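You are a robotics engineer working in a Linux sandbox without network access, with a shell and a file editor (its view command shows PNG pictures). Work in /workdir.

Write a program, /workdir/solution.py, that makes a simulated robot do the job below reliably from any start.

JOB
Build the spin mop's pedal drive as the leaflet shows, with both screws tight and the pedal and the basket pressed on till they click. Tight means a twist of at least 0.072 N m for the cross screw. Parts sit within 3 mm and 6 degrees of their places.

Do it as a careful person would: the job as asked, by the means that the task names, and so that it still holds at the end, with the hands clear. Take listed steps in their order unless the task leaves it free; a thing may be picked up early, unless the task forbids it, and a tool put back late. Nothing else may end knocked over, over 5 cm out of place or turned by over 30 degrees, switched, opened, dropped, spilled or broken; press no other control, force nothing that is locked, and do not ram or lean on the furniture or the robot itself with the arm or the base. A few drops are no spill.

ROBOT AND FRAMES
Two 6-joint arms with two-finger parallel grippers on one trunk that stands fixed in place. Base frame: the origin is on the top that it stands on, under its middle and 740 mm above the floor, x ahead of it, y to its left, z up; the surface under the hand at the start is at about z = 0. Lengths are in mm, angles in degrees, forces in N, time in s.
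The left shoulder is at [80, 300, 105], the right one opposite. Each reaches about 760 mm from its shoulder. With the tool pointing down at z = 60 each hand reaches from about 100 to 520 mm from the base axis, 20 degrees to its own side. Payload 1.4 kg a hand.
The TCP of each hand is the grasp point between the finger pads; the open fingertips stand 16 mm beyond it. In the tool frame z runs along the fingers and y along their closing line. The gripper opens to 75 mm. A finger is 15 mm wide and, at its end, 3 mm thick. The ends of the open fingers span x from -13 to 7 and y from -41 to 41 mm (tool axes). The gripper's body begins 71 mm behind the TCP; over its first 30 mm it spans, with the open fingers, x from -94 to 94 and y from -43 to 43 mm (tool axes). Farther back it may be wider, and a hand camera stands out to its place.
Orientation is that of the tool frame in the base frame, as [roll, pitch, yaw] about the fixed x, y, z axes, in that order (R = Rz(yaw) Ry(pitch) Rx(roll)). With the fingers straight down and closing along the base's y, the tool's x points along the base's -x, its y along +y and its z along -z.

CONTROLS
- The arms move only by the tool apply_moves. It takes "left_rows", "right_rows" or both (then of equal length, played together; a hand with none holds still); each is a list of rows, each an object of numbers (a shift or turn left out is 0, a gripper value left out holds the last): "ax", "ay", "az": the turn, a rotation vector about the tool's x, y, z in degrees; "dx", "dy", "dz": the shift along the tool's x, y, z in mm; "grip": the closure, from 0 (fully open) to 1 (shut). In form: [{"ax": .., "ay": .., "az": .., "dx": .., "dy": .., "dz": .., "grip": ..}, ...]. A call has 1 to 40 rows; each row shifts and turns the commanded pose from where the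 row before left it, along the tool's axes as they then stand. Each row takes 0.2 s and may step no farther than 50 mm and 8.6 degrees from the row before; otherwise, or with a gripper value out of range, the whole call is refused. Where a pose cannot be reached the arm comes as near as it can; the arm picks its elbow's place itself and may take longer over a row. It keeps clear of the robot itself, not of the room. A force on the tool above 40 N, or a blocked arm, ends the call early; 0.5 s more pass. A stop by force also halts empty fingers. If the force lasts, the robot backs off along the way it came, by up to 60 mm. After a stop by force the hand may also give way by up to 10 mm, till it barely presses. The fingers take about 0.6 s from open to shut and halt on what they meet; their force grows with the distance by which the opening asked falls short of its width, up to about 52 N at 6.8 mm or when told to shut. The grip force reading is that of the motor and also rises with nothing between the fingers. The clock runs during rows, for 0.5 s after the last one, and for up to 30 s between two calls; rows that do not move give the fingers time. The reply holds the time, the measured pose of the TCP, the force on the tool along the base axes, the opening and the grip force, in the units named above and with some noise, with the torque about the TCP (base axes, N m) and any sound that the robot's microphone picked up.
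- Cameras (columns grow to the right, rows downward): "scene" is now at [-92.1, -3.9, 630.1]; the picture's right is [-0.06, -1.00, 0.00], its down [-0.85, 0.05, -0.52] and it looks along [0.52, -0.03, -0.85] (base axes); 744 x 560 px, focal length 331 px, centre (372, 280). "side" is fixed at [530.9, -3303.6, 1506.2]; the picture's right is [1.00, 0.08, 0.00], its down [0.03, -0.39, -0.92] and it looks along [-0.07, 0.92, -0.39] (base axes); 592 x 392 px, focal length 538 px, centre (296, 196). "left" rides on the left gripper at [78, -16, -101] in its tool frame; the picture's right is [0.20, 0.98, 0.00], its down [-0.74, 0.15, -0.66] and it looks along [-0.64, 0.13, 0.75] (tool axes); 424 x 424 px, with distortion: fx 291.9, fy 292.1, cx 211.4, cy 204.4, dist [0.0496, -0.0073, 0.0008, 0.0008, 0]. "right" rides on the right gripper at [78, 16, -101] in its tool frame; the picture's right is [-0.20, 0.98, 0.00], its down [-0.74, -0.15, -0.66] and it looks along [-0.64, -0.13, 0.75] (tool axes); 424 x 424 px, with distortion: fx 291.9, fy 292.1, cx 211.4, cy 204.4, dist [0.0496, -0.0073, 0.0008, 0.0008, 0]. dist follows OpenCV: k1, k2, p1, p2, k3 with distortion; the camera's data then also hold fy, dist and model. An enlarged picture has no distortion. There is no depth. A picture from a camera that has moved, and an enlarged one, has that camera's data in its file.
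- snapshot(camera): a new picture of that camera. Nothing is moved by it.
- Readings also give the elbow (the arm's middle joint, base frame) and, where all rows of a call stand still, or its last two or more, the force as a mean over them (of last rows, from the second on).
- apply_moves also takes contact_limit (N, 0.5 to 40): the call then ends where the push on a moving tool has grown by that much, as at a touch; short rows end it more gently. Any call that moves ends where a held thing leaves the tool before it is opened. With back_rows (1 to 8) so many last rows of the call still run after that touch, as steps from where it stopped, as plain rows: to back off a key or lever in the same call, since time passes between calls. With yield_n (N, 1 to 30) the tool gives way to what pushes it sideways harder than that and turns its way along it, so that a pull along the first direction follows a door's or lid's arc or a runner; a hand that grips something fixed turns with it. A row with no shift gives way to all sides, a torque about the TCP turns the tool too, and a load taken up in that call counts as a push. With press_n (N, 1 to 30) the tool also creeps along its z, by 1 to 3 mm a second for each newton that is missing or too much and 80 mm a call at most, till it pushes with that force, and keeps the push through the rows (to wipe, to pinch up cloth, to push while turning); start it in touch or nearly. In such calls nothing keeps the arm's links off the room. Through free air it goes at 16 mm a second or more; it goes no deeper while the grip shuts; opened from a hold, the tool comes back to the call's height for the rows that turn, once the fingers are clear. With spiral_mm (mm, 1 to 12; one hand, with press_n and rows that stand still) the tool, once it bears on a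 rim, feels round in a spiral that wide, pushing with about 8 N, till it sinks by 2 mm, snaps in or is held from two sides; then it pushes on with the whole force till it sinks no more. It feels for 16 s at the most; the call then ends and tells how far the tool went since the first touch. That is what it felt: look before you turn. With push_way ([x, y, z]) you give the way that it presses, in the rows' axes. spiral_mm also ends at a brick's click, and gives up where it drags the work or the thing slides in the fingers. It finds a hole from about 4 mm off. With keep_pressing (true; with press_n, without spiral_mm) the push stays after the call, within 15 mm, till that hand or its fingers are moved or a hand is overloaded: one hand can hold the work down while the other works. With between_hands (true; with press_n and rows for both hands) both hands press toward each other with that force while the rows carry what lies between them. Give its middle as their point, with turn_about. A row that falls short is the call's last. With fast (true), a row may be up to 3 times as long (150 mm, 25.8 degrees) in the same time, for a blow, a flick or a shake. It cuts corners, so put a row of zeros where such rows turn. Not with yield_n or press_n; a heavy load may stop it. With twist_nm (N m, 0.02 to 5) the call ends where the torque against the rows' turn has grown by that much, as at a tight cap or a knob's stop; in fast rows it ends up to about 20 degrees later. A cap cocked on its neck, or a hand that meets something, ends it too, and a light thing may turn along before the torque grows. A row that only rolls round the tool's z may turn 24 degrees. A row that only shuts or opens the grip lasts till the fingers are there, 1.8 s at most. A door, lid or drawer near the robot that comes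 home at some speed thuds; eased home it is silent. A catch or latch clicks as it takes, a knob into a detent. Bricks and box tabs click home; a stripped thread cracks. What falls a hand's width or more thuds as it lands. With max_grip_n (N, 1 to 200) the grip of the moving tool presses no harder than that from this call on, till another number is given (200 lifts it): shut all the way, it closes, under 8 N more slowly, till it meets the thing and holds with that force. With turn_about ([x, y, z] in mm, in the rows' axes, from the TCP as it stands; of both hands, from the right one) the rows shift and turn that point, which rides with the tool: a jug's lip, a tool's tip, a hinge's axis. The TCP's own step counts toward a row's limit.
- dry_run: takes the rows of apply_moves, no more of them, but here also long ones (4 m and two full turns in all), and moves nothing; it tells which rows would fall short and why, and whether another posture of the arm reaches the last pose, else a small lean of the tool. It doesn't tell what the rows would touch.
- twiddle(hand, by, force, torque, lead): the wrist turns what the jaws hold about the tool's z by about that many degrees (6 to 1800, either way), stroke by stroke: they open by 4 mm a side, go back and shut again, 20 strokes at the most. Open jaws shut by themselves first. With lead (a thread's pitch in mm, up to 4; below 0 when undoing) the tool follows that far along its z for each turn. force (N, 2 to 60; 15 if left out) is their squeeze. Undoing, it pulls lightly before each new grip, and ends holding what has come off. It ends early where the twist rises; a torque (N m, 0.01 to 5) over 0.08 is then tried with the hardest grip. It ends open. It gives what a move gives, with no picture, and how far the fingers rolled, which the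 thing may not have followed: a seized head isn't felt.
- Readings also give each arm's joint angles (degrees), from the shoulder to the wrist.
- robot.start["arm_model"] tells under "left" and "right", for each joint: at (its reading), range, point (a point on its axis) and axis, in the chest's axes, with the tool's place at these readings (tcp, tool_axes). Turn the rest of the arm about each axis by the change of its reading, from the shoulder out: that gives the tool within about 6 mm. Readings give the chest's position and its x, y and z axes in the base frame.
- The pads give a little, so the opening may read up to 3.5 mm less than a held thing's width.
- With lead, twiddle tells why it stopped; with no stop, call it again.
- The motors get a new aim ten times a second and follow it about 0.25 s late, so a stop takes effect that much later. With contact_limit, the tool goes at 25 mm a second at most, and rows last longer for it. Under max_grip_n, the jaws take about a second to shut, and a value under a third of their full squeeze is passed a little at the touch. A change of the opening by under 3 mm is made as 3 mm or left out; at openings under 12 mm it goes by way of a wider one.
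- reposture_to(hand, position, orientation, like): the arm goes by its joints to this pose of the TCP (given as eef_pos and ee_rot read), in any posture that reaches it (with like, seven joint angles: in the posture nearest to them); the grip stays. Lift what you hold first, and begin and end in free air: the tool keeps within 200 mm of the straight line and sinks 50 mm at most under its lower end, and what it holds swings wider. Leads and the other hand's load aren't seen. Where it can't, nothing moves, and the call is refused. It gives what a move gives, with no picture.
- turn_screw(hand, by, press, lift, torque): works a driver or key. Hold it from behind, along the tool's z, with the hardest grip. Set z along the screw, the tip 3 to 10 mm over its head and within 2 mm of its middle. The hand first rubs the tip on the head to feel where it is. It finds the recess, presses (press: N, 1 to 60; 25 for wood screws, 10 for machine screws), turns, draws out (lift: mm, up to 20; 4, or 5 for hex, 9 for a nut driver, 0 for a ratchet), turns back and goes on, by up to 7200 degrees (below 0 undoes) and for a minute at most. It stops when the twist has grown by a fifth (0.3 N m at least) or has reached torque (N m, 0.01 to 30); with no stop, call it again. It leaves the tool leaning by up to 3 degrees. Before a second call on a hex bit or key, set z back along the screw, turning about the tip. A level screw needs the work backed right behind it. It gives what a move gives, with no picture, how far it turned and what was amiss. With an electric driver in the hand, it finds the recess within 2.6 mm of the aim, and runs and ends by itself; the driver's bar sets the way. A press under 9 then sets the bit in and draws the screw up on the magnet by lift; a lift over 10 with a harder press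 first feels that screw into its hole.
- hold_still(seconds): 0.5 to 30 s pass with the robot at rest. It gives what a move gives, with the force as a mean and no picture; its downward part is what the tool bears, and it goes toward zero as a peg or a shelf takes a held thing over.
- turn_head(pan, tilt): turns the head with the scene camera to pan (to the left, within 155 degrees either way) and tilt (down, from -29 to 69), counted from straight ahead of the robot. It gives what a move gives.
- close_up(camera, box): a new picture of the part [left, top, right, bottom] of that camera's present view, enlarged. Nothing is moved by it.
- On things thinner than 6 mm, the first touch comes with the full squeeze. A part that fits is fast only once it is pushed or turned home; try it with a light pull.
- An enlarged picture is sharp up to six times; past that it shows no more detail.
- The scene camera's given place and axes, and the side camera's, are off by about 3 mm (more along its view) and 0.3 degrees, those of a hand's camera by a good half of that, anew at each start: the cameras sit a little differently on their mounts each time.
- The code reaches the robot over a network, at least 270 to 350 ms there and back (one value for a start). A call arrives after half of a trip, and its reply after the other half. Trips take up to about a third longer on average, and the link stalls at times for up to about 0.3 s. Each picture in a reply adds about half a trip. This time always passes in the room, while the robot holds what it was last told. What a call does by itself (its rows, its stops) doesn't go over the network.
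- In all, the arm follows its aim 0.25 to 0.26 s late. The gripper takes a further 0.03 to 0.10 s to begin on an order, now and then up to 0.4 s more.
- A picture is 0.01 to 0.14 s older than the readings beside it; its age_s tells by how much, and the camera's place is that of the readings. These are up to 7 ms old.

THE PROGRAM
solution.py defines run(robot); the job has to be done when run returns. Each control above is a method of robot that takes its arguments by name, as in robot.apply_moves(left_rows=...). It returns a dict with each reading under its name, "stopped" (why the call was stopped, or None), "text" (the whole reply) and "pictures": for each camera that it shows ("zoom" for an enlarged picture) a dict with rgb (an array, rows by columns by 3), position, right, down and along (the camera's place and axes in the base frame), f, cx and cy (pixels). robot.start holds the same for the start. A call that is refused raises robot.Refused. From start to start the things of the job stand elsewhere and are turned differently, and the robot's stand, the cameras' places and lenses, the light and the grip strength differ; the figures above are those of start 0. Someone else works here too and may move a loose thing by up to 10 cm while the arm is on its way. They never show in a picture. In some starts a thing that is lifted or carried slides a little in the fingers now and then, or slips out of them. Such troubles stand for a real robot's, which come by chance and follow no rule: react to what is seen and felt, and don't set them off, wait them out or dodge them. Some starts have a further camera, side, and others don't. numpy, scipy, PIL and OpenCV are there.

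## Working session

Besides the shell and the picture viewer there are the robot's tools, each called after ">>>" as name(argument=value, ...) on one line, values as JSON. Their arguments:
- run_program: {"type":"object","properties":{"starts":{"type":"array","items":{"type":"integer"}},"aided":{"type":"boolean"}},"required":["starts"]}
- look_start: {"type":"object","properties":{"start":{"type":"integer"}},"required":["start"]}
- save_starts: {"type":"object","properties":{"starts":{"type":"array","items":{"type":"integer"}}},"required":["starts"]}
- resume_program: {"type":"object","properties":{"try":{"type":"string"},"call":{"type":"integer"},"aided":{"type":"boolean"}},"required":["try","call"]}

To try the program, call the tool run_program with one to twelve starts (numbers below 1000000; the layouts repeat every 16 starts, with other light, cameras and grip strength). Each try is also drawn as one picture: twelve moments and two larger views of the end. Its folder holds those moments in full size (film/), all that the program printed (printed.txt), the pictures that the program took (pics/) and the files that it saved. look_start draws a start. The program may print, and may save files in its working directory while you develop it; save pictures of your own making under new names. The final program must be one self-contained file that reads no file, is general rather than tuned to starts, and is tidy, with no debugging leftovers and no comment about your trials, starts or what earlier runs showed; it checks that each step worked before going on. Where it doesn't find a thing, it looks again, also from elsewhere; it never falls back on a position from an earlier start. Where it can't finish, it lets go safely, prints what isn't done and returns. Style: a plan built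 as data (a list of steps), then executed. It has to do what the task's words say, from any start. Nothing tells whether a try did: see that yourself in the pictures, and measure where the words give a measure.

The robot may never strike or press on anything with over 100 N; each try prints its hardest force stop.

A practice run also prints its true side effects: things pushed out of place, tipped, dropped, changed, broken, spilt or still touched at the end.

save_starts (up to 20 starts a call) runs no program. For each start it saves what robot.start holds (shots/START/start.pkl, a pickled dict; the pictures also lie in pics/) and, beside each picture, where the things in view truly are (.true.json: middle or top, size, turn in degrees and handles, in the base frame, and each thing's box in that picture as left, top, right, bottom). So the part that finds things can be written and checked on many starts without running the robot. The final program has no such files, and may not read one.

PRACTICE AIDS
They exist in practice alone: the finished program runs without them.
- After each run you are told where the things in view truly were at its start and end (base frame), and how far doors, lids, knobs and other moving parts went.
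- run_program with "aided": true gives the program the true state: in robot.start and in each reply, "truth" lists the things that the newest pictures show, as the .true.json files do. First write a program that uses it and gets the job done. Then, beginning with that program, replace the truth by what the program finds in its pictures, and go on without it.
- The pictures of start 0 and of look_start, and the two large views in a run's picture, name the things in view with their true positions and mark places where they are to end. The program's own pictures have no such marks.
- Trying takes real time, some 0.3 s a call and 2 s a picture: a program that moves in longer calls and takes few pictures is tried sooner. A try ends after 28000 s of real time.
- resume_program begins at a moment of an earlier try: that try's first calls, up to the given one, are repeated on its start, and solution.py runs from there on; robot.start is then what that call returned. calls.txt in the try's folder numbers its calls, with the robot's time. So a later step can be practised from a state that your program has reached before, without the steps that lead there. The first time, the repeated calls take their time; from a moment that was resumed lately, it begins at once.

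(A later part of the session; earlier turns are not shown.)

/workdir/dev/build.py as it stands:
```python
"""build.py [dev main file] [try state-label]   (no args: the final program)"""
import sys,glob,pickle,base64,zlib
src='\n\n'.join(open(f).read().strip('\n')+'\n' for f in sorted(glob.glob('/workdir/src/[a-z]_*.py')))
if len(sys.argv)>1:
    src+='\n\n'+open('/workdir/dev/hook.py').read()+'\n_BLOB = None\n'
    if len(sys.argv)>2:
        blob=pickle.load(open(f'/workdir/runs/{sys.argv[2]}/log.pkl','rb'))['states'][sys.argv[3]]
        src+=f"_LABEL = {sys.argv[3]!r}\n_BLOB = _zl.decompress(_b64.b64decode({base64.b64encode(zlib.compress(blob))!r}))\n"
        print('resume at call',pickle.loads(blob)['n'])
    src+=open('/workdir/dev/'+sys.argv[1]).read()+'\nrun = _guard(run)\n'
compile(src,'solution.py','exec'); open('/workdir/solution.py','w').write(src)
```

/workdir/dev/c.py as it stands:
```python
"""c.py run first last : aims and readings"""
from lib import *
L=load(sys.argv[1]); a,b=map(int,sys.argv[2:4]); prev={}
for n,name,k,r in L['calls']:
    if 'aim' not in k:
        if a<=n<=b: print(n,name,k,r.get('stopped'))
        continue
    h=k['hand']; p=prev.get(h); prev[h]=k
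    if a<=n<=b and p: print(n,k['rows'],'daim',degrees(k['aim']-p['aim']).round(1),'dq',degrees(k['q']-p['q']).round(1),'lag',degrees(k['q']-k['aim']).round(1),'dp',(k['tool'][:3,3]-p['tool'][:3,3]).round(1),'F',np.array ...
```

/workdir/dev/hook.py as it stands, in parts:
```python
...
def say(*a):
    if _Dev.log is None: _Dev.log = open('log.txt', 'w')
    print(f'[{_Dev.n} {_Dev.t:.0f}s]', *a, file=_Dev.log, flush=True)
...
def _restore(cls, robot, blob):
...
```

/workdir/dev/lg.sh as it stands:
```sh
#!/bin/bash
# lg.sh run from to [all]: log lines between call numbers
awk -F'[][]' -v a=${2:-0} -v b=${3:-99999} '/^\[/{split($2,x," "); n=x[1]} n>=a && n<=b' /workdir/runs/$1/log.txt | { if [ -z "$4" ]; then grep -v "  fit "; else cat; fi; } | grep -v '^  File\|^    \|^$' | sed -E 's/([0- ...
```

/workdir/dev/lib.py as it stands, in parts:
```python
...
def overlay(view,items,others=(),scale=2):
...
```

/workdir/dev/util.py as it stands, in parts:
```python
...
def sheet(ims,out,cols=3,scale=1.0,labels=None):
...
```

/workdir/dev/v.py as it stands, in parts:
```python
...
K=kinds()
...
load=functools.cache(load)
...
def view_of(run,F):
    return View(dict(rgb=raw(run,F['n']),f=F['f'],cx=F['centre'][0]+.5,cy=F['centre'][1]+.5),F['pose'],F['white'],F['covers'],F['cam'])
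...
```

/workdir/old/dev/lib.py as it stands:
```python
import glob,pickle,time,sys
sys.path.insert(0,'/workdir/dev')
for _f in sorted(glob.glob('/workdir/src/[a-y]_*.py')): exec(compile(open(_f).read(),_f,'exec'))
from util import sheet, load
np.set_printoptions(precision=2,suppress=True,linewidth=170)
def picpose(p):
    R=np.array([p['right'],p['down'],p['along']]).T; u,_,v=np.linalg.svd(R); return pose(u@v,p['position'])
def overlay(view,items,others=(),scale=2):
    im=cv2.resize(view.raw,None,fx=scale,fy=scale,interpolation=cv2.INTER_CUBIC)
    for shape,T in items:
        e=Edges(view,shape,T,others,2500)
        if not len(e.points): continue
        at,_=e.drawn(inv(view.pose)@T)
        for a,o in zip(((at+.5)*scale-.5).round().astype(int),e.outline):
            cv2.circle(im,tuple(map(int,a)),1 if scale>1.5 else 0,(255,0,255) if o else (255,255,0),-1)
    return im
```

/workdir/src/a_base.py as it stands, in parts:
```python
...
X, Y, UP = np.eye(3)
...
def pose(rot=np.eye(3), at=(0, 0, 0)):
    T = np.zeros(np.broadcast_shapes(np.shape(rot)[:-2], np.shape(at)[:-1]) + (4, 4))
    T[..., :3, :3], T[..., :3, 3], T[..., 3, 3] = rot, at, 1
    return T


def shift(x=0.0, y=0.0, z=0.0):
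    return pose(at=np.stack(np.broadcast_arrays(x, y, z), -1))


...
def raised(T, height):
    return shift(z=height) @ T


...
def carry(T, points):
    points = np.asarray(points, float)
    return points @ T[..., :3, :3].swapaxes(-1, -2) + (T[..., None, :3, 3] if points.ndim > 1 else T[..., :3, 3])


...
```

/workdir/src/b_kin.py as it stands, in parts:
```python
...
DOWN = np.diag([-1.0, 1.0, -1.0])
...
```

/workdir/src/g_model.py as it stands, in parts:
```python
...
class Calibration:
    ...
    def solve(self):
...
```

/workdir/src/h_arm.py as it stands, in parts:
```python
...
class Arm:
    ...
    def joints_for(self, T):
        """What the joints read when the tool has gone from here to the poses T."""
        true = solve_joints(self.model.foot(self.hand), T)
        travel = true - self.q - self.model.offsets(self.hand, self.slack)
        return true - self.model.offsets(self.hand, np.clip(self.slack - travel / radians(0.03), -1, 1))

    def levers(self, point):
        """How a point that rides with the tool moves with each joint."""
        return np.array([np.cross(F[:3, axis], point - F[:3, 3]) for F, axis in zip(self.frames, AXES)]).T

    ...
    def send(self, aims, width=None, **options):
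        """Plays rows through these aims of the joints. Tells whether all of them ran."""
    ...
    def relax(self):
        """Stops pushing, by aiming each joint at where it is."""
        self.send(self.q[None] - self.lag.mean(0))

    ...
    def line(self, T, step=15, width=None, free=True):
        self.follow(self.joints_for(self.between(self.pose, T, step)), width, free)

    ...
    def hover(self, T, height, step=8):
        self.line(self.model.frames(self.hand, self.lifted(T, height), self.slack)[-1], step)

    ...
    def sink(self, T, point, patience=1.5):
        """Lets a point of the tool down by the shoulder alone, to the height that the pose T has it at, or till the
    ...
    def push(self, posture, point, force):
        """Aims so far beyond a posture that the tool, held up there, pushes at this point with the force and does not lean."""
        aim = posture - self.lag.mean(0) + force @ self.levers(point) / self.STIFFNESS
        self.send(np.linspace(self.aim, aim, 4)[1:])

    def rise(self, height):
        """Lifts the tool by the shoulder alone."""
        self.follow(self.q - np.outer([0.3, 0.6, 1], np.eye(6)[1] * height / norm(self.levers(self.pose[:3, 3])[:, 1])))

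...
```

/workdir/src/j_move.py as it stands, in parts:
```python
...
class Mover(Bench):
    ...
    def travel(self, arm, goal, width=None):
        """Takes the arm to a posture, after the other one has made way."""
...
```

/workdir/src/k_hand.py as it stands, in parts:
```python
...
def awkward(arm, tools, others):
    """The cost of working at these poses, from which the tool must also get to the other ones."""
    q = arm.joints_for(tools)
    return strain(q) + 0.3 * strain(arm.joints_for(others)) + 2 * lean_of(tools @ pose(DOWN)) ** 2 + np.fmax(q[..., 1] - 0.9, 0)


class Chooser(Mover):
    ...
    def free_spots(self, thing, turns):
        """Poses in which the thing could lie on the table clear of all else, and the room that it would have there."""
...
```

```bash
cd /workdir/dev && python c.py 021_start22 121 131 | cut -c1-175; python c.py 021_start22 316 327 | cut -c1-175;  python c.py 021_start22 385 397 | cut -c1-175; dev=1; cd ..; dev/lg.sh 021_start22 116 167 all | grep fit | cut -c1-100
```

```text
122 4 daim [ 0.1  0.7  4.9 -6.7  0.9  0.5] dq [-0.   1.   4.9 -7.2  0.5  0.6] lag [ 0.2  0.3 -1.1  0.6 -0.4 -0.1] dp [  2.3   1.6 -25. ] F [1. 2. 2.] w 16.0
124 1 daim [ 0.  0.  0.  1. -1.  0.] dq [-0.2  0.   0.3  0.3 -0.4  0.1] lag [ 0.1  0.3 -0.8 -0.1  0.2 -0.1] dp [-2.1 -2.4 -1.4] F [1. 1. 1.] w 16.0
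125 1 daim [ 0.   0.   0.  -0.9  0.8  0. ] dq [-0.   0.   0.2 -0.4  0.1  0.1] lag [ 0.1  0.3 -0.6  0.4 -0.4  0. ] dp [ 0.1  0.2 -1. ] F [-0.  1.  2.] w 16.0
126 1 daim [ 0.   0.   0.  -0.3  0.   0. ] dq [ 0.1 -0.  -0.  -0.4  0.   0.1] lag [ 0.1  0.3 -0.6  0.3 -0.4  0.1] dp [1.7 0.7 0.1] F [ 1. -0.  2.] w 16.0
127 1 daim [0.  0.  0.  0.6 0.  0. ] dq [-0.1  0.  -0.  -0.   0.   0. ] lag [ 0.   0.3 -0.6 -0.4 -0.4  0.1] dp [ 0.1 -0.1 -0. ] F [-1. -0.  1.] w 16.0
128 1 daim [0.  0.  0.  0.1 0.  0. ] dq [ 0.  0. -0. -0. -0. -0.] lag [ 0.   0.3 -0.6 -0.4 -0.4  0.1] dp [ 0.  0. -0.] F [1. 1. 2.] w 16.0
129 1 daim [0. 0. 0. 0. 0. 0.] dq [ 0.  -0.   0.   0.   0.   0.1] lag [ 0.   0.3 -0.6 -0.5 -0.4  0.2] dp [ 0. -0.  0.] F [0. 0. 1.] w 16.0
130 1 daim [0.  1.2 0.  0.  0.  0. ] dq [ 0.2  0.   0.  -0.1 -0.1 -0.4] lag [ 0.2 -0.8 -0.6 -0.5 -0.5 -0.2] dp [-0.1 -0.2 -0.2] F [-1. -1.  4.] w 16.0
131 1 daim [0. 1. 0. 0. 0. 0.] dq [-0.1  0.4 -0.4  0.4  0.1  0.1] lag [ 0.2 -1.5 -1.  -0.2 -0.4 -0.1] dp [ 0.2  0.2 -0.3] F [-0. -1.  7.] w 16.0
316 3 daim [ 0.  -3.7  0.   0.   0.   0. ] dq [-0.1 -0.8  0.3 -0.2  0.1 -0. ] lag [ 0.2  1.2 -0.2  0.3 -0.2 -0.2] dp [-0.3 -0.4  3.6] F [ 1.  1. -2.] w 12.1
318 1 daim [ 0.8  0.1 -1.3  1.3 -0.9 -0.4] dq [ 0.5 -0.1 -0.7  0.9 -0.7 -0.1] lag [-0.1  0.9  0.4 -0.2 -0.   0.1] dp [-0.1  0.1  3.2] F [ 1. -2. -1.] w 12.1
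320 1 daim [0.  0.  0.  0.  0.7 0. ] dq [ 0.1 -0.1 -0.2  0.2  0.3 -0.1] lag [ 0.   0.9  0.2 -0.  -0.4 -0. ] dp [-0.3  1.8  1.3] F [ 0. -1. -2.] w 12.1
321 1 daim [ 0.   0.   0.   0.  -0.9  0. ] dq [ 0.1 -0.1  0.   0.1 -0.6  0. ] lag [ 0.1  0.8  0.2  0.1 -0.1 -0. ] dp [-0.2 -1.2  0.1] F [-0. -0. -2.] w 12.1
322 1 daim [ 0.   0.   0.  -0.4  0.   0. ] dq [ 0.  -0.  -0.1 -0.  -0.  -0. ] lag [ 0.1  0.8  0.1  0.5 -0.1 -0. ] dp [0.7 0.4 0.9] F [-4. -0. -2.] w 12.1
323 1 daim [0. 2. 0. 0. 0. 0.] dq [-0.1  0.6  0.1 -0.3 -0.   0. ] lag [ 0.  -0.5  0.2  0.2 -0.1 -0. ] dp [ 0.2 -0.2 -3.8] F [-1. -0.  0.] w 12.1
324 1 daim [0.  0.9 0.  0.  0.  0. ] dq [ 0.1  0.9 -0.1 -0.  -0.1 -0. ] lag [ 0.1 -0.6  0.   0.1 -0.2 -0. ] dp [ 0.3 -0.  -4.6] F [-2. -1.  1.] w 12.1
325 1 daim [0.  0.6 0.  0.  0.  0. ] dq [-0.2  0.2 -0.2  0.1  0.1  0.1] lag [-0.  -1.  -0.2  0.2 -0.1  0. ] dp [ 0.7  0.1 -0.3] F [-5. -2.  1.] w 12.1
326 1 daim [0.  0.6 0.  0.  0.  0. ] dq [ 0.1  0.1 -0.1  0.1 -0.1 -0. ] lag [ 0.1 -1.5 -0.3  0.3 -0.2 -0. ] dp [ 0.3  0.2 -0.3] F [-3. -1.  5.] w 12.1
327 1 daim [0.  0.6 0.  0.  0.  0. ] dq [-0.1  0.2 -0.3  0.3  0.1  0.1] lag [ 0.  -1.8 -0.6  0.5 -0.1  0.1] dp [ 0.4  0.2 -0.1] F [-3. -1.  7.] w 12.1
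386 2 daim [-0.  -1.3  3.8 -5.3 -0.1 -0.8] dq [-0.2 -0.2  3.3 -4.9  0.1 -0.2] lag [ 0.2  0.7 -0.5  0.7 -0.4  0.3] dp [  4.    1.1 -12.3] F [3. 2. 0.] w 14.8
388 1 daim [0.  0.  0.  0.  0.3 0. ] dq [ 0.2 -0.   0.   0.  -0.1 -0.2] lag [ 0.4  0.7 -0.5  0.7 -0.8  0.1] dp [-0.2  0.2  0.1] F [3. 1. 0.] w 14.8
389 1 daim [ 0.  0.  0.  0. -0.  0.] dq [-0.1 -0.   0.   0.  -0.  -0. ] lag [ 0.3  0.7 -0.5  0.7 -0.8  0.1] dp [-0.  -0.1  0. ] F [3. 2. 0.] w 14.8
390 1 daim [0.  0.  0.  0.  0.1 0. ] dq [-0.2  0.1 -0.   0.   0.6  0.2] lag [ 0.2  0.7 -0.5  0.8 -0.3  0.2] dp [-0.4  0.9 -0.1] F [ 3.  1. -0.] w 14.8
391 1 daim [ 0.   0.   0.   0.  -0.7  0. ] dq [ 0.1 -0.1  0.3 -0.6 -0.3 -0.1] lag [ 0.2  0.6 -0.2  0.2  0.1  0.1] dp [ 0.8  0.  -0.6] F [3. 2. 0.] w 14.8
392 1 daim [0. 0. 0. 1. 0. 0.] dq [-0.1 -0.   0.   0.6 -0.1 -0. ] lag [ 0.1  0.6 -0.2 -0.2  0.1  0. ] dp [-1.7 -1.2 -0.4] F [1. 1. 1.] w 14.8
393 1 daim [ 0.   0.   0.  -0.9  0.   0. ] dq [ 0.2 -0.1  0.1 -0.5 -0.3 -0.1] lag [ 0.4  0.5 -0.1  0.2 -0.2 -0.1] dp [1.2 0.1 0.1] F [4. 1. 2.] w 14.8
394 1 daim [0.  0.  0.  0.  0.6 0. ] dq [-0.1  0.1 -0.1  0.2  0.2  0. ] lag [ 0.3  0.6 -0.2  0.3 -0.6 -0.1] dp [-0.2  0.1 -0.2] F [0. 0. 0.] w 14.8
395 1 daim [0.  1.8 0.  0.  0.  0. ] dq [ 0.   0.8  0.3 -0.3  0.1  0. ] lag [ 0.3 -0.4  0.2  0.  -0.5 -0. ] dp [-1.  -0.3 -5. ] F [-0. -0.  1.] w 14.8
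396 1 daim [0.  0.9 0.  0.  0.  0. ] dq [-0.1  0.9 -0.   0.   0.   0.1] lag [ 0.2 -0.4  0.2  0.  -0.5  0.1] dp [-0.4 -0.4 -4. ] F [-0.  0.  1.] w 14.8
397 1 daim [0.  0.3 0.  0.  0.  0. ] dq [-0.   0.2  0.1 -0.1 -0.  -0.1] lag [ 0.1 -0.4  0.2 -0.1 -0.5  0. ] dp [-0.  -0.1 -1.4] F [-1.  1.  1.] w 14.8
[118 144s] fit right bar (held) 0.99/0.85 sh0.69 d [ 0.2 -0.3 -0.1] r [-0.7 0. -0. ]
[120 148s] fit right bar (held) 0.99/0.88 sh0.69 d [-0.1 -0. 0.2] r [ 0. -0.2 0.1]
[121 148s] fit right housing 0.99/0.96 sh0.67 d [ 0.1 -0.2 0.3] r [-0.1 0.3 -0. ]
[123 151s] fit right housing 0.98/0.95 sh0.59 d [ 0.6 -0.2 0.7] r [-0. -0.1 -0. ]
[133 161s] fit right bar (held) 0.92/0.85 sh0.69 d [-0.1 -0.1 0.1] r [-0.2 -0.4 0.2]
[135 162s] fit right housing 0.98/0.94 sh0.62 d [-0.7 -0.3 -0.6] r [-0.1 0.1 -0. ]
[142 169s] fit right bar (held) 0.91/0.86 sh0.69 d [-0.2 -0.1 0.3] r [ 0.2 -0.6 -0. ]
[144 171s] fit right housing 0.97/0.94 sh0.59 d [0.1 0. 0.2] r [-0.1 0. 0.1]
[150 177s] fit right bar (held) 0.89/0.84 sh0.69 d [ 0.2 0. -0.3] r [ 0.2 0.2 -0. ]
[152 178s] fit right housing 0.98/0.95 sh0.59 d [-0. -0.6 -0.3] r [ 0. -0.1 -0.2]
[159 185s] fit right bar (held) 0.94/0.85 sh0.69 d [ 0. -0. 0.] r [-0. -0.1 0. ]
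[161 187s] fit right housing 0.98/0.96 sh0.58 d [ 0.1 0.1 -0.1] r [-0.1 0.1 0.1]
```

```bash
cd /workdir/dev && python - <<'E'
from v import *
L=load('021_start22'); print([(F['n'],F['name'][:3]) for F in L['fits'] if 80<F['n']<256])
E
python v.py 021_start22 r103 103 r174 r254
```

```text
[(81, 'hou'), (81, 'res'), (83, 'hou'), (85, 'hou'), (94, 'hou'), (96, 'hou'), (106, 'hou'), (108, 'bar'), (110, 'bar'), (118, 'bar'), (120, 'bar'), (121, 'hou'), (123, 'hou'), (133, 'bar'), (135, 'hou'), (142, 'bar'), (144, 'hou'), (150, 'bar'), (152, 'hou'), (159, 'bar'), (161, 'hou'), (173, 'hou'), (174, 'bar'), (175, 'hou'), (176, 'bar'), (180, 'cov'), (183, 'cov'), (183, 'hou'), (183, 'yel'), (183, 'spi'), (183, 'ped'), (183, 'blo'), (183, 'res'), (186, 'cov'), (186, 'res'), (189, 'cov'), (191, 'res'), (194, 'res'), (203, 'spr'), (205, 'spr'), (206, 'hou'), (208, 'hou'), (220, 'spr'), (222, 'hou'), (238, 'spr'), (240, 'hou'), (253, 'hou'), (254, 'spr')]Traceback (most recent call last):
  File "/workdir/dev/v.py", line 19, in <module>
    if a[0]=='r' or not Fs: im=raw(run,n)
                               ~~~^^^^^^^
  File "/workdir/dev/v.py", line 7, in raw
    def raw(run,n): return cv2.imdecode(load(run)['pics'][n],1) if 'pics' in load(run) else np.array(Image.open(f'/workdir/runs/{run}/pics/{mapped(run,n)}').convert('RGB'))
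                                        ~~~~~~~~~~~~~~~~~^^^
KeyError: 103
```

```bash
cd /workdir/dev && python - <<'E'
from v import *
run='021_start22'; L=load(run); ims=[]
for n,box in ((173,None),(254,None)):
    F=[F for F in L['fits'] if F['n']==n][0]; v=view_of(run,F)
    H=F['found'] if F['name']=='housing' else dict(F['others'])['housing']
    ims+=[cv2.resize(v.raw,None,fx=1.5,fy=1.5,interpolation=cv2.INTER_CUBIC),overlay(v,[(K['housing'].shape,H)],[],1.5)]
sheet(ims,'a.png',2)
E
```

```text
(no output)
```

View /workdir/pics/a.png

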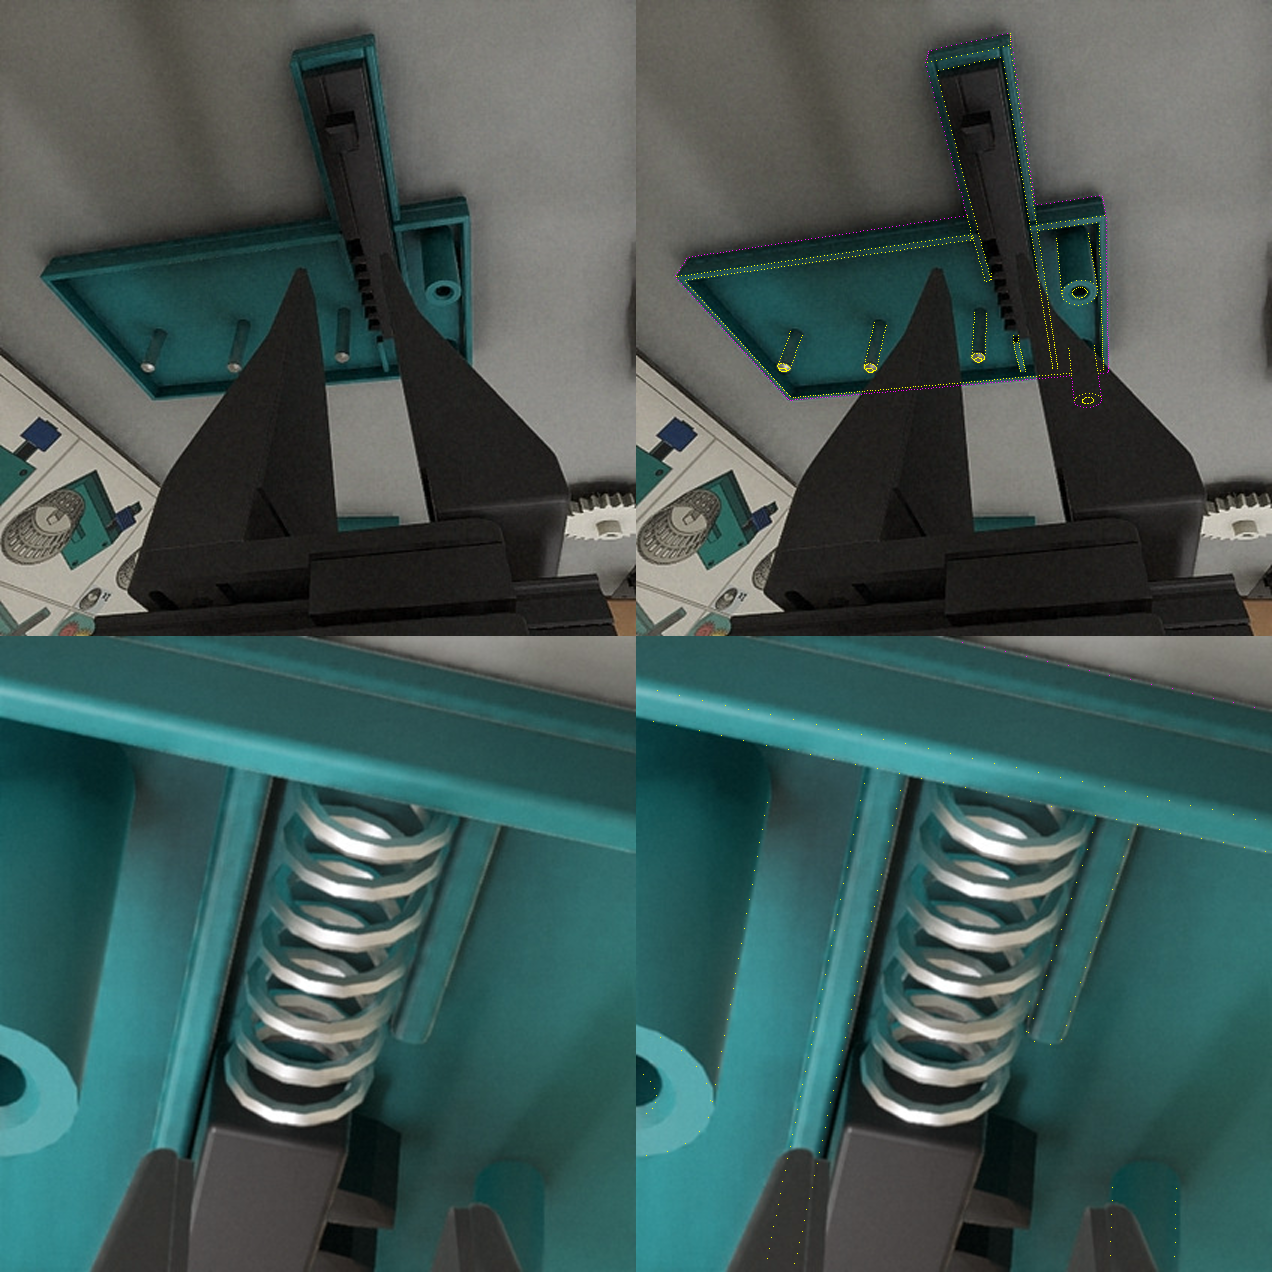

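```bash
cd /workdir/dev && cat > m7.py <<'E'
def miss_of(arm,T,point):
    here=carry(arm.pose,point); lv=arm.levers(here); st=np.linalg.solve(lv[:,[1,3,4]],carry(T,point)-here)
    return np.r_[0,0,0,st[1:],0],(st*norm(lv[:,[1,3,4]],axis=0))[1:]
def run(robot):
    b=_restore(Builder,robot,_BLOB); arm=b.arms['right']; rng=np.random.default_rng(1); pt=np.array([0,0,14.])
    spots,room=b.free_spots(b.things['pedal'],12); tools=spots@pose(DOWN,[0,0,60]); c=awkward(arm,tools,tools)+np.exp(3-room/10)
    q=arm.joints_for(tools); picks=[np.argmin(c+10*np.abs(q[:,5]-r)+3*np.abs(q[:,1]-s)) for r,s in((0,.1),(1.3,.5))]
    for k in picks:
        T0=tools[k]; b.travel(arm,arm.joints_for(raised(T0,25)),0); say('q',degrees(arm.q).round())
        for name,back,rows in(('A',1.5,(1,1,0)),('B',1.5,(1,1,.66,.33,0)),('C',2.2,(1,1,.5,0)),('D',1.2,(1,1,.7,.45,.25,.1,0))):
          for rep in range(2):
            T=T0@shift(*rng.uniform(-8,8,2)); arm.line(raised(T,25)); arm.hover(T,7); out=[]; aim=arm.aim.copy()
            for it in range(6):
                st,mm=miss_of(arm,T,pt); out.append(mm.round(1).tolist())
                if it==0: aim[3:5]=(arm.q+st-arm.lag[0])[3:5]
                else: aim=aim+st*(.8 if it>1 else 1)
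                arm.send(aim-np.outer(rows,radians([0,0,0,back,back,0])))
            say(name,str(out).replace(' ',''))
        T=raised(T0,-45); arm.hover(T,8); arm.sink(raised(T,-6),pt,1.0); arm.relax(); P=arm.q.copy(); p0=arm.pose
        for F in(0,10,20,30,20,10,0):
            arm.push(P,carry(arm.pose,pt),-F*UP); arm.send(np.tile(arm.aim,(4,1)))
            say('push',F,arm.force,'lag',degrees(arm.q-arm.aim).round(1),'dq',degrees(arm.q-P).round(1),'lever',arm.levers(carry(arm.pose,pt))[2].round())
        arm.rise(20)
E
python build.py m7.py 021_start22 '1 bar'
```

```text
resume at call 106
```

```bash
cd /workdir && ls && wc -l src/*.py && cat dev/m7.py && cat dev/lg.sh
```

```text
dev
k0.py
mont.py
old
pics
runs
shots
solution.py
src
start0
   112 src/a_base.py
    58 src/b_kin.py
   124 src/c_shape.py
   201 src/d_parts.py
   282 src/e_see.py
    94 src/f_body.py
   103 src/g_model.py
   162 src/h_arm.py
   281 src/i_bench.py
   127 src/j_move.py
   105 src/k_hand.py
   134 src/l_hand.py
   240 src/m_job.py
  2023 total
def miss_of(arm,T,point):
    here=carry(arm.pose,point); lv=arm.levers(here); st=np.linalg.solve(lv[:,[1,3,4]],carry(T,point)-here)
    return np.r_[0,0,0,st[1:],0],(st*norm(lv[:,[1,3,4]],axis=0))[1:]
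def run(robot):
    b=_restore(Builder,robot,_BLOB); arm=b.arms['right']; rng=np.random.default_rng(1); pt=np.array([0,0,14.])
    spots,room=b.free_spots(b.things['pedal'],12); tools=spots@pose(DOWN,[0,0,60]); c=awkward(arm,tools,tools)+np.exp(3-room/10)
    q=arm.joints_for(tools); picks=[np.argmin(c+10*np.abs(q[:,5]-r)+3*np.abs(q[:,1]-s)) for r,s in((0,.1),(1.3,.5))]
    for k in picks:
        T0=tools[k]; b.travel(arm,arm.joints_for(raised(T0,25)),0); say('q',degrees(arm.q).round())
        for name,back,rows in(('A',1.5,(1,1,0)),('B',1.5,(1,1,.66,.33,0)),('C',2.2,(1,1,.5,0)),('D',1.2,(1,1,.7,.45,.25,.1,0))):
          for rep in range(2):
            T=T0@shift(*rng.uniform(-8,8,2)); arm.line(raised(T,25)); arm.hover(T,7); out=[]; aim=arm.aim.copy()
            for it in range(6):
                st,mm=miss_of(arm,T,pt); out.append(mm.round(1).tolist())
                if it==0: aim[3:5]=(arm.q+st-arm.lag[0])[3:5]
                else: aim=aim+st*(.8 if it>1 else 1)
                arm.send(aim-np.outer(rows,radians([0,0,0,back,back,0])))
            say(name,str(out).replace(' ',''))
        T=raised(T0,-45); arm.hover(T,8); arm.sink(raised(T,-6),pt,1.0); arm.relax(); P=arm.q.copy(); p0=arm.pose
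        for F in(0,10,20,30,20,10,0):
            arm.push(P,carry(arm.pose,pt),-F*UP); arm.send(np.tile(arm.aim,(4,1)))
            say('push',F,arm.force,'lag',degrees(arm.q-arm.aim).round(1),'dq',degrees(arm.q-P).round(1),'lever',arm.levers(carry(arm.pose,pt))[2].round())
        arm.rise(20)
#!/bin/bash
# lg.sh run from to [all]: log lines between call numbers
awk -F'[][]' -v a=${2:-0} -v b=${3:-99999} '/^\[/{split($2,x," "); n=x[1]} n>=a && n<=b' /workdir/runs/$1/log.txt | { if [ -z "$4" ]; then grep -v "  fit "; else cat; fi; } | grep -v '^  File\|^    \|^$' | sed -E 's/([0-9]\.[0-9]{2})[0-9]+/\1/g; s/  +/ /g' | cut -c1-200
```

>>> resume_program(try="021_start22", call=106, aided=true)

```text
start 22: the program ran to its end; ended at 131 s after 0 calls; force stops 0; side effects: none; picture: runs/022_start22/film.png
truly, at the start (base frame, mm): gear housing middle [352.0, -212.0, 18.0], turned -111.0 degrees; toothed bar middle [316.0, -6.0, 10.0], turned 42.0 degrees; return spring middle [421.0, -4.0, 12.0], turned 79.0 degrees; yellow gear middle [70.0, -436.0, 15.0], turned 136.0 degrees; red spindle middle [584.0, -381.0, 32.0], turned -43.0 degrees; white gear middle [160.0, 74.0, 15.0], turned 80.0 degrees; gear cover middle [370.0, 179.0, 19.0], turned 86.0 degrees; spin basket middle [341.0, -558.0, 31.0], turned -66.0 degrees; pedal middle [599.0, -289.0, 8.0], turned 104.0 degrees; screw block middle [220.0, -473.0, 6.0], turned -90.0 degrees; cross screwdriver middle [176.0, -185.0, 15.0], turned -74.0 degrees; spring rest middle [421.0, -5.0, 5.0], turned -101.0 degrees; leaflet middle [589.0, 11.0, 133.0], turned -90.0 degrees
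truly, at the end (base frame, mm): gear housing middle [339.0, -200.0, 18.0], turned -1.0 degrees; toothed bar middle [316.0, -6.0, 10.0], turned 42.0 degrees; return spring middle [421.0, -4.0, 12.0], turned 79.0 degrees; yellow gear middle [70.0, -436.0, 15.0], turned 136.0 degrees; red spindle middle [584.0, -381.0, 32.0], turned -43.0 degrees; white gear middle [160.0, 74.0, 15.0], turned 80.0 degrees; gear cover middle [370.0, 179.0, 19.0], turned 86.0 degrees; spin basket middle [341.0, -558.0, 31.0], turned -66.0 degrees; pedal middle [599.0, -289.0, 8.0], turned 104.0 degrees; spring rest middle [421.0, -5.0, 5.0], turned -101.0 degrees; cross screwdriver middle [176.0, -185.0, 15.0], turned -74.0 degrees; leaflet middle [589.0, 11.0, 133.0], turned -90.0 degrees; screw block middle [220.0, -473.0, 6.0], turned -90.0 degrees
solution.py:869: RuntimeWarning: invalid value encountered in cast
  i, j = ((points[:, :2] - self.CORNER) / self.CELL).round().clip(0, np.array(self.SIZE) - 1).astype(int).T
IndexError: index -9223372036854775808 is out of bounds for axis 0 with size 300
```

```bash
cd /workdir && dev/lg.sh 022_start22 | head -40; cat runs/022_start22/printed.txt | tail -30
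```

```text
[106 0s] Traceback (most recent call last):
IndexError: index -9223372036854775808 is out of bounds for axis 0 with size 300
[106 0s] cpu 0.07
solution.py:869: RuntimeWarning: invalid value encountered in cast
  i, j = ((points[:, :2] - self.CORNER) / self.CELL).round().clip(0, np.array(self.SIZE) - 1).astype(int).T
IndexError: index -9223372036854775808 is out of bounds for axis 0 with size 300
```

```bash
cd /workdir && cat src/a_base.py src/b_kin.py src/c_shape.py
```

```text
"""Builds the spin mop's pedal drive with two arms, a head camera and two hand cameras.

Things are found by fitting their edges in the pictures. The same fits calibrate the arms as the work goes on.
Lengths are in mm and angles in radians, unless a name or a comment says otherwise.
"""
from dataclasses import dataclass, field, replace
from functools import cached_property
from itertools import count, product

import cv2
import numpy as np
from numpy import cos, degrees, pi, radians, sin
from numpy.linalg import norm
from scipy.ndimage import gaussian_filter1d
from scipy.spatial.transform import Rotation


class Trouble(Exception):
    """Something did not work out; the text says what."""


# ---------------------------------------------------------------- poses

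X, Y, UP = np.eye(3)


def turn(axis, angle):
    """Rotation matrices about x, y or z (0, 1, 2), for one angle or an array of them."""
    R = np.zeros(np.shape(angle) + (3, 3))
    i, j = (axis + 1) % 3, (axis + 2) % 3
    R[..., axis, axis] = 1
    R[..., i, i] = R[..., j, j] = cos(angle)
    R[..., j, i], R[..., i, j] = sin(angle), -sin(angle)
    return R


def pose(rot=np.eye(3), at=(0, 0, 0)):
    T = np.zeros(np.broadcast_shapes(np.shape(rot)[:-2], np.shape(at)[:-1]) + (4, 4))
    T[..., :3, :3], T[..., :3, 3], T[..., 3, 3] = rot, at, 1
    return T


def shift(x=0.0, y=0.0, z=0.0):
    return pose(at=np.stack(np.broadcast_arrays(x, y, z), -1))


def spin(angle, axis=2):
    return pose(turn(axis, angle))


def flat(x, y, yaw):
    return shift(x, y) @ spin(yaw)


def raised(T, height):
    return shift(z=height) @ T


def inv(T):
    back = T[..., :3, :3].swapaxes(-1, -2)
    return pose(back, -(back @ T[..., :3, 3:])[..., 0])


def carry(T, points):
    points = np.asarray(points, float)
    return points @ T[..., :3, :3].swapaxes(-1, -2) + (T[..., None, :3, 3] if points.ndim > 1 else T[..., :3, 3])


def unit(v):
    return v / (norm(v, axis=-1, keepdims=True) + 1e-12)


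def wrap(angle, period=2 * pi):
    return (angle + period / 2) % period - period / 2


def yaw_of(T):
    return np.arctan2(T[..., 1, 0] - T[..., 0, 1], T[..., 0, 0] + T[..., 1, 1])


def lean_of(T):
    return np.arccos(np.clip(T[..., 2, 2], -1, 1))


def levelled(T):
    return flat(T[0, 3], T[1, 3], yaw_of(T))


def from_twist(x):
    """The pose for a shift x[:3] and a rotation vector x[3:]."""
    return pose(cv2.Rodrigues(np.array(x[3:6], float))[0], x[:3])


def to_twist(T):
    return np.concatenate([T[..., :3, 3], Rotation.from_matrix(T[..., :3, :3]).as_rotvec()], -1)


def blend(A, B, share):
    return A @ from_twist(to_twist(inv(A) @ B) * share)


def adjoint(T):
    """Turns a twist in the frame T into the same twist in the frame that T is given in."""
    R = T[:3, :3]
    return np.block([[R, np.cross(T[:3, 3], R.T).T], [np.zeros((3, 3)), R]])


def doubt(shifts, turns):
    """Standard deviations of a twist, from mm and degrees."""
    return np.r_[np.broadcast_to(shifts, 3), radians(np.broadcast_to(turns, 3))]


# ---------------------------------------------------------------- the arms' kinematics
# Joints: base yaw, shoulder, elbow, wrist pitch, wrist swing, roll. All zero: upper arm up, forearm level, tool down.

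SIDES = {"left": 1, "right": -1}
DOWN = np.diag([-1.0, 1.0, -1.0])
UPPER_ARM, FOREARM, WRIST_DROP = 264.0, np.array([245.0, 0.0, 60.0]), 74.0
WRIST_TO_TCP = np.array([-44.0, 0.0, -166.3])
LINKS = np.array([[0, 0, 105], [20, 0, 0], [0, 0, UPPER_ARM], FOREARM, [0, 0, -WRIST_DROP], [0, 0, 0]])
AXES = (2, 1, 1, 1, 0, 2)
LOWEST, HIGHEST = radians([-148, -88, -88, -178, -88, -118]), radians([148, 118, 85, -2, 88, 118])


def foot_of(hand):
    return shift(60, 300 * SIDES[hand])


def chain(foot, q):
    """The frames of the six joints and of the tool, for one posture or an array of them."""
    frames = [foot]
    for j in range(6):
        frames.append(frames[-1] @ pose(turn(AXES[j], q[..., j]), LINKS[j]))
    return frames[1:] + [frames[-1] @ pose(DOWN, WRIST_TO_TCP)]


def solve_joints(foot, tool):
    """The elbow-up posture for tool poses; not a number where they are too far away."""
    local = inv(foot) @ tool
    R = local[..., :3, :3] @ DOWN
    wrist = local[..., :3, 3] - R @ WRIST_TO_TCP - LINKS[0]
    yaw = np.arctan2(wrist[..., 1], wrist[..., 0])
    M = turn(2, -yaw) @ R
    pitch = np.arctan2(M[..., 0, 2], M[..., 2, 2])
    out = np.hypot(wrist[..., 0], wrist[..., 1]) - LINKS[1, 0] + WRIST_DROP * sin(pitch)
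    up = wrist[..., 2] + WRIST_DROP * cos(pitch)
    span = np.hypot(out, up)
    with np.errstate(invalid="ignore"):
        shoulder = np.arctan2(out, up) - np.arccos((UPPER_ARM ** 2 + span ** 2 - FOREARM @ FOREARM) / (2 * UPPER_ARM * span))
    elbow = wrap(np.arctan2(out - UPPER_ARM * sin(shoulder), up - UPPER_ARM * cos(shoulder))
                 - np.arctan2(FOREARM[0], FOREARM[2]) - shoulder)
    return np.stack([yaw, shoulder, elbow, pitch - shoulder - elbow, -np.arcsin(M[..., 1, 2].clip(-1, 1)),
                     np.arctan2(M[..., 1, 0], M[..., 1, 1])], -1)


def leeway(q):
    """How far postures stay from the joints' ends and from a stretched elbow; below zero where they cannot be had."""
    margins = np.concatenate([q - LOWEST, HIGHEST - q, q[..., 2:3] + radians(66)], -1)
    return np.nan_to_num(margins.min(-1), nan=-1.0)


def read_pose(reply, hand):
    return pose(Rotation.from_euler("xyz", reply[hand + "_ee_rot"], degrees=True).as_matrix(), reply[hand + "_eef_pos"])


def picture_pose(picture):
    u, _, v = np.linalg.svd(np.array([picture["right"], picture["down"], picture["along"]], float).T)
    return pose(u @ v, picture["position"])


# ---------------------------------------------------------------- shapes and their edges

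SHARP, SMOOTH, OPENING, WIRE = range(4)


class Solid:
    """A convex prism or frustum between two counter-clockwise outlines."""

    def __init__(self, low, high, z0, z1, sides=SHARP, rims=SHARP, edged=True, frame=np.eye(4)):
        n = len(low)
        a, b = carry(frame, np.c_[low, np.full(n, z0)]), carry(frame, np.c_[high, np.full(n, z1)])
        nxt, up = (np.arange(n) + 1) % n, frame[:3, 2]
        faces = unit(np.cross(a[nxt] - a + b[nxt] - b, b - a))
        self.corners = np.r_[a, b]
        self.normals = np.r_[faces, [up, -up]]
        self.offsets = (self.normals @ self.corners.T).max(1)
        self.centre = self.corners.mean(0)
        self.radius = norm(self.corners - self.centre, axis=1).max()
        self.edges = []
        for i in range(n if edged else 0):
            self.edges += [(a[i], a[nxt[i]], faces[i], -up, rims), (b[i], b[nxt[i]], faces[i], up, rims),
                           (a[i], b[i], faces[i - 1], faces[i], sides)]

    def contains(self, points):
        return (points @ self.normals.T < self.offsets).all(1)

    def hides(self, points, ways):
        """Whether the ray from each point along its way meets the solid."""
        gap, rate = self.offsets - points @ self.normals.T, ways @ self.normals.T
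        t = gap / np.where(np.abs(rate) < 1e-9, 1e-9, rate)
        return np.where(rate <= -1e-9, t, 0).max(1) < np.where(rate > -1e-9, t, np.inf).min(1) - 0.02


def rect(x0, x1, y0, y1):
    return np.array([[x0, y0], [x1, y0], [x1, y1], [x0, y1]], float)


def square(half):
    return rect(-half, half, -half, half)


def bevelled(half_x, half_y, bevel):
    x, y = half_x - bevel, half_y - bevel
    half = np.array([[x, -half_y], [half_x, -y], [half_x, y], [x, half_y]])
    return np.r_[half, -half]


def ring(x, y, r, n=24):
    a = np.arange(n) * 2 * pi / n
    return np.c_[x + r * cos(a), y + r * sin(a)]


def box(x0, x1, y0, y1, z0, z1, **options):
    return Solid(rect(x0, x1, y0, y1), rect(x0, x1, y0, y1), z0, z1, **options)


def cone(x, y, r0, r1, z0, z1, n=24, **options):
    return Solid(ring(x, y, r0, n), ring(x, y, r1, n), z0, z1, SMOOTH, **options)


def tooth(root, tip, widths=(2.1, 1.8, 0.7)):
    """The outline of a tooth along +x, from its half widths at the root, the middle and the tip."""
    xs = [root - 0.6, (root + tip) / 2, tip]
    return np.array([[x, -w] for x, w in zip(xs, widths)] + [[x, w] for x, w in zip(xs[::-1], widths[::-1])])


def gear(teeth, z0, z1, phase=0.0):
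    """A spur gear of module 2.5 with a tooth at the angle 'phase'."""
    root, tip = 1.25 * teeth - 2.85, 1.25 * teeth + 2.35
    outline = tooth(root, tip)
    return [cone(0, 0, root, root, z0, z1, 48)] + [
        Solid(outline, outline, z0, z1, frame=spin(phase + 2 * pi * k / teeth)) for k in range(teeth)]


def hole(x, y, z, r, n=24):
    """The edges of a round opening in a top face."""
    p = np.c_[ring(x, y, r, n), np.full(n, z)]
    return [(p[i - 1], p[i], unit([x, y, z] - (p[i - 1] + p[i]) / 2), UP, OPENING) for i in range(n)]


def wire(path, radius):
    """The two outlines of a round wire along a path."""
    return [(a, b, side * radius * UP, UP, WIRE) for a, b in zip(path, path[1:]) for side in (1, -1)]


class Shape:
    """A thing as a union of convex solids, with points spread along its edges; 'grain' is their spacing."""

    def __init__(self, solids, colour, grain, lines=()):
        self.solids, self.colour, self.grain, self.lines = solids, colour, grain, list(lines)
        self.corners = np.concatenate([s.corners for s in solids] + [line[:2] for line in lines])
        self.centre = (self.corners.min(0) + self.corners.max(0)) / 2
        self.radius = norm(self.corners - self.centre, axis=1).max()
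        self.centres, self.radii = np.reshape([s.centre for s in solids], (-1, 3)), np.array([s.radius for s in solids])

    def spread(self, edges):
        rows = []
        for a, b, n1, n2, kind in edges:
            n = max(1, round(norm(b - a) / self.grain))
            rows.append(np.c_[a + np.outer((np.arange(n) + 0.5) / n, b - a), np.tile(np.r_[unit(b - a), n1, n2, kind], (n, 1))])
        return np.concatenate(rows + [np.zeros((0, 13))])

    @cached_property
    def marks(self):
        """Of each edge point: its place, its tangent, the normals of its two faces and its kind."""
        rows = self.spread([edge for solid in self.solids for edge in solid.edges])
        n1, n2 = rows[:, 6:9], rows[:, 9:12]
        buried = np.zeros(len(rows), bool)
        for way, solid in product((n1 - 0.5 * n2, n2 - 0.5 * n1, n1 + n2), self.solids):
            buried |= solid.contains(rows[:, :3] + 0.05 * way)
        rows = np.r_[rows[~buried], self.spread(self.lines)]
        return rows[:, :3], rows[:, 3:6], rows[:, 6:9], rows[:, 9:12], rows[:, 12]

    def hides(self, points, ways):
        hidden = np.zeros(len(points), bool)
        along = ways @ self.centres.T - (points * ways).sum(1)[:, None]
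        apart = (points ** 2).sum(1)[:, None] - 2 * points @ self.centres.T + (self.centres ** 2).sum(1)
        near = (apart - along ** 2 < self.radii ** 2) & (along > -self.radii)
        for k in np.flatnonzero(near.any(0)):
            rays = np.flatnonzero(near[:, k] & ~hidden)
            hidden[rays] = self.solids[k].hides(points[rays], ways[rays])
        return hidden
```

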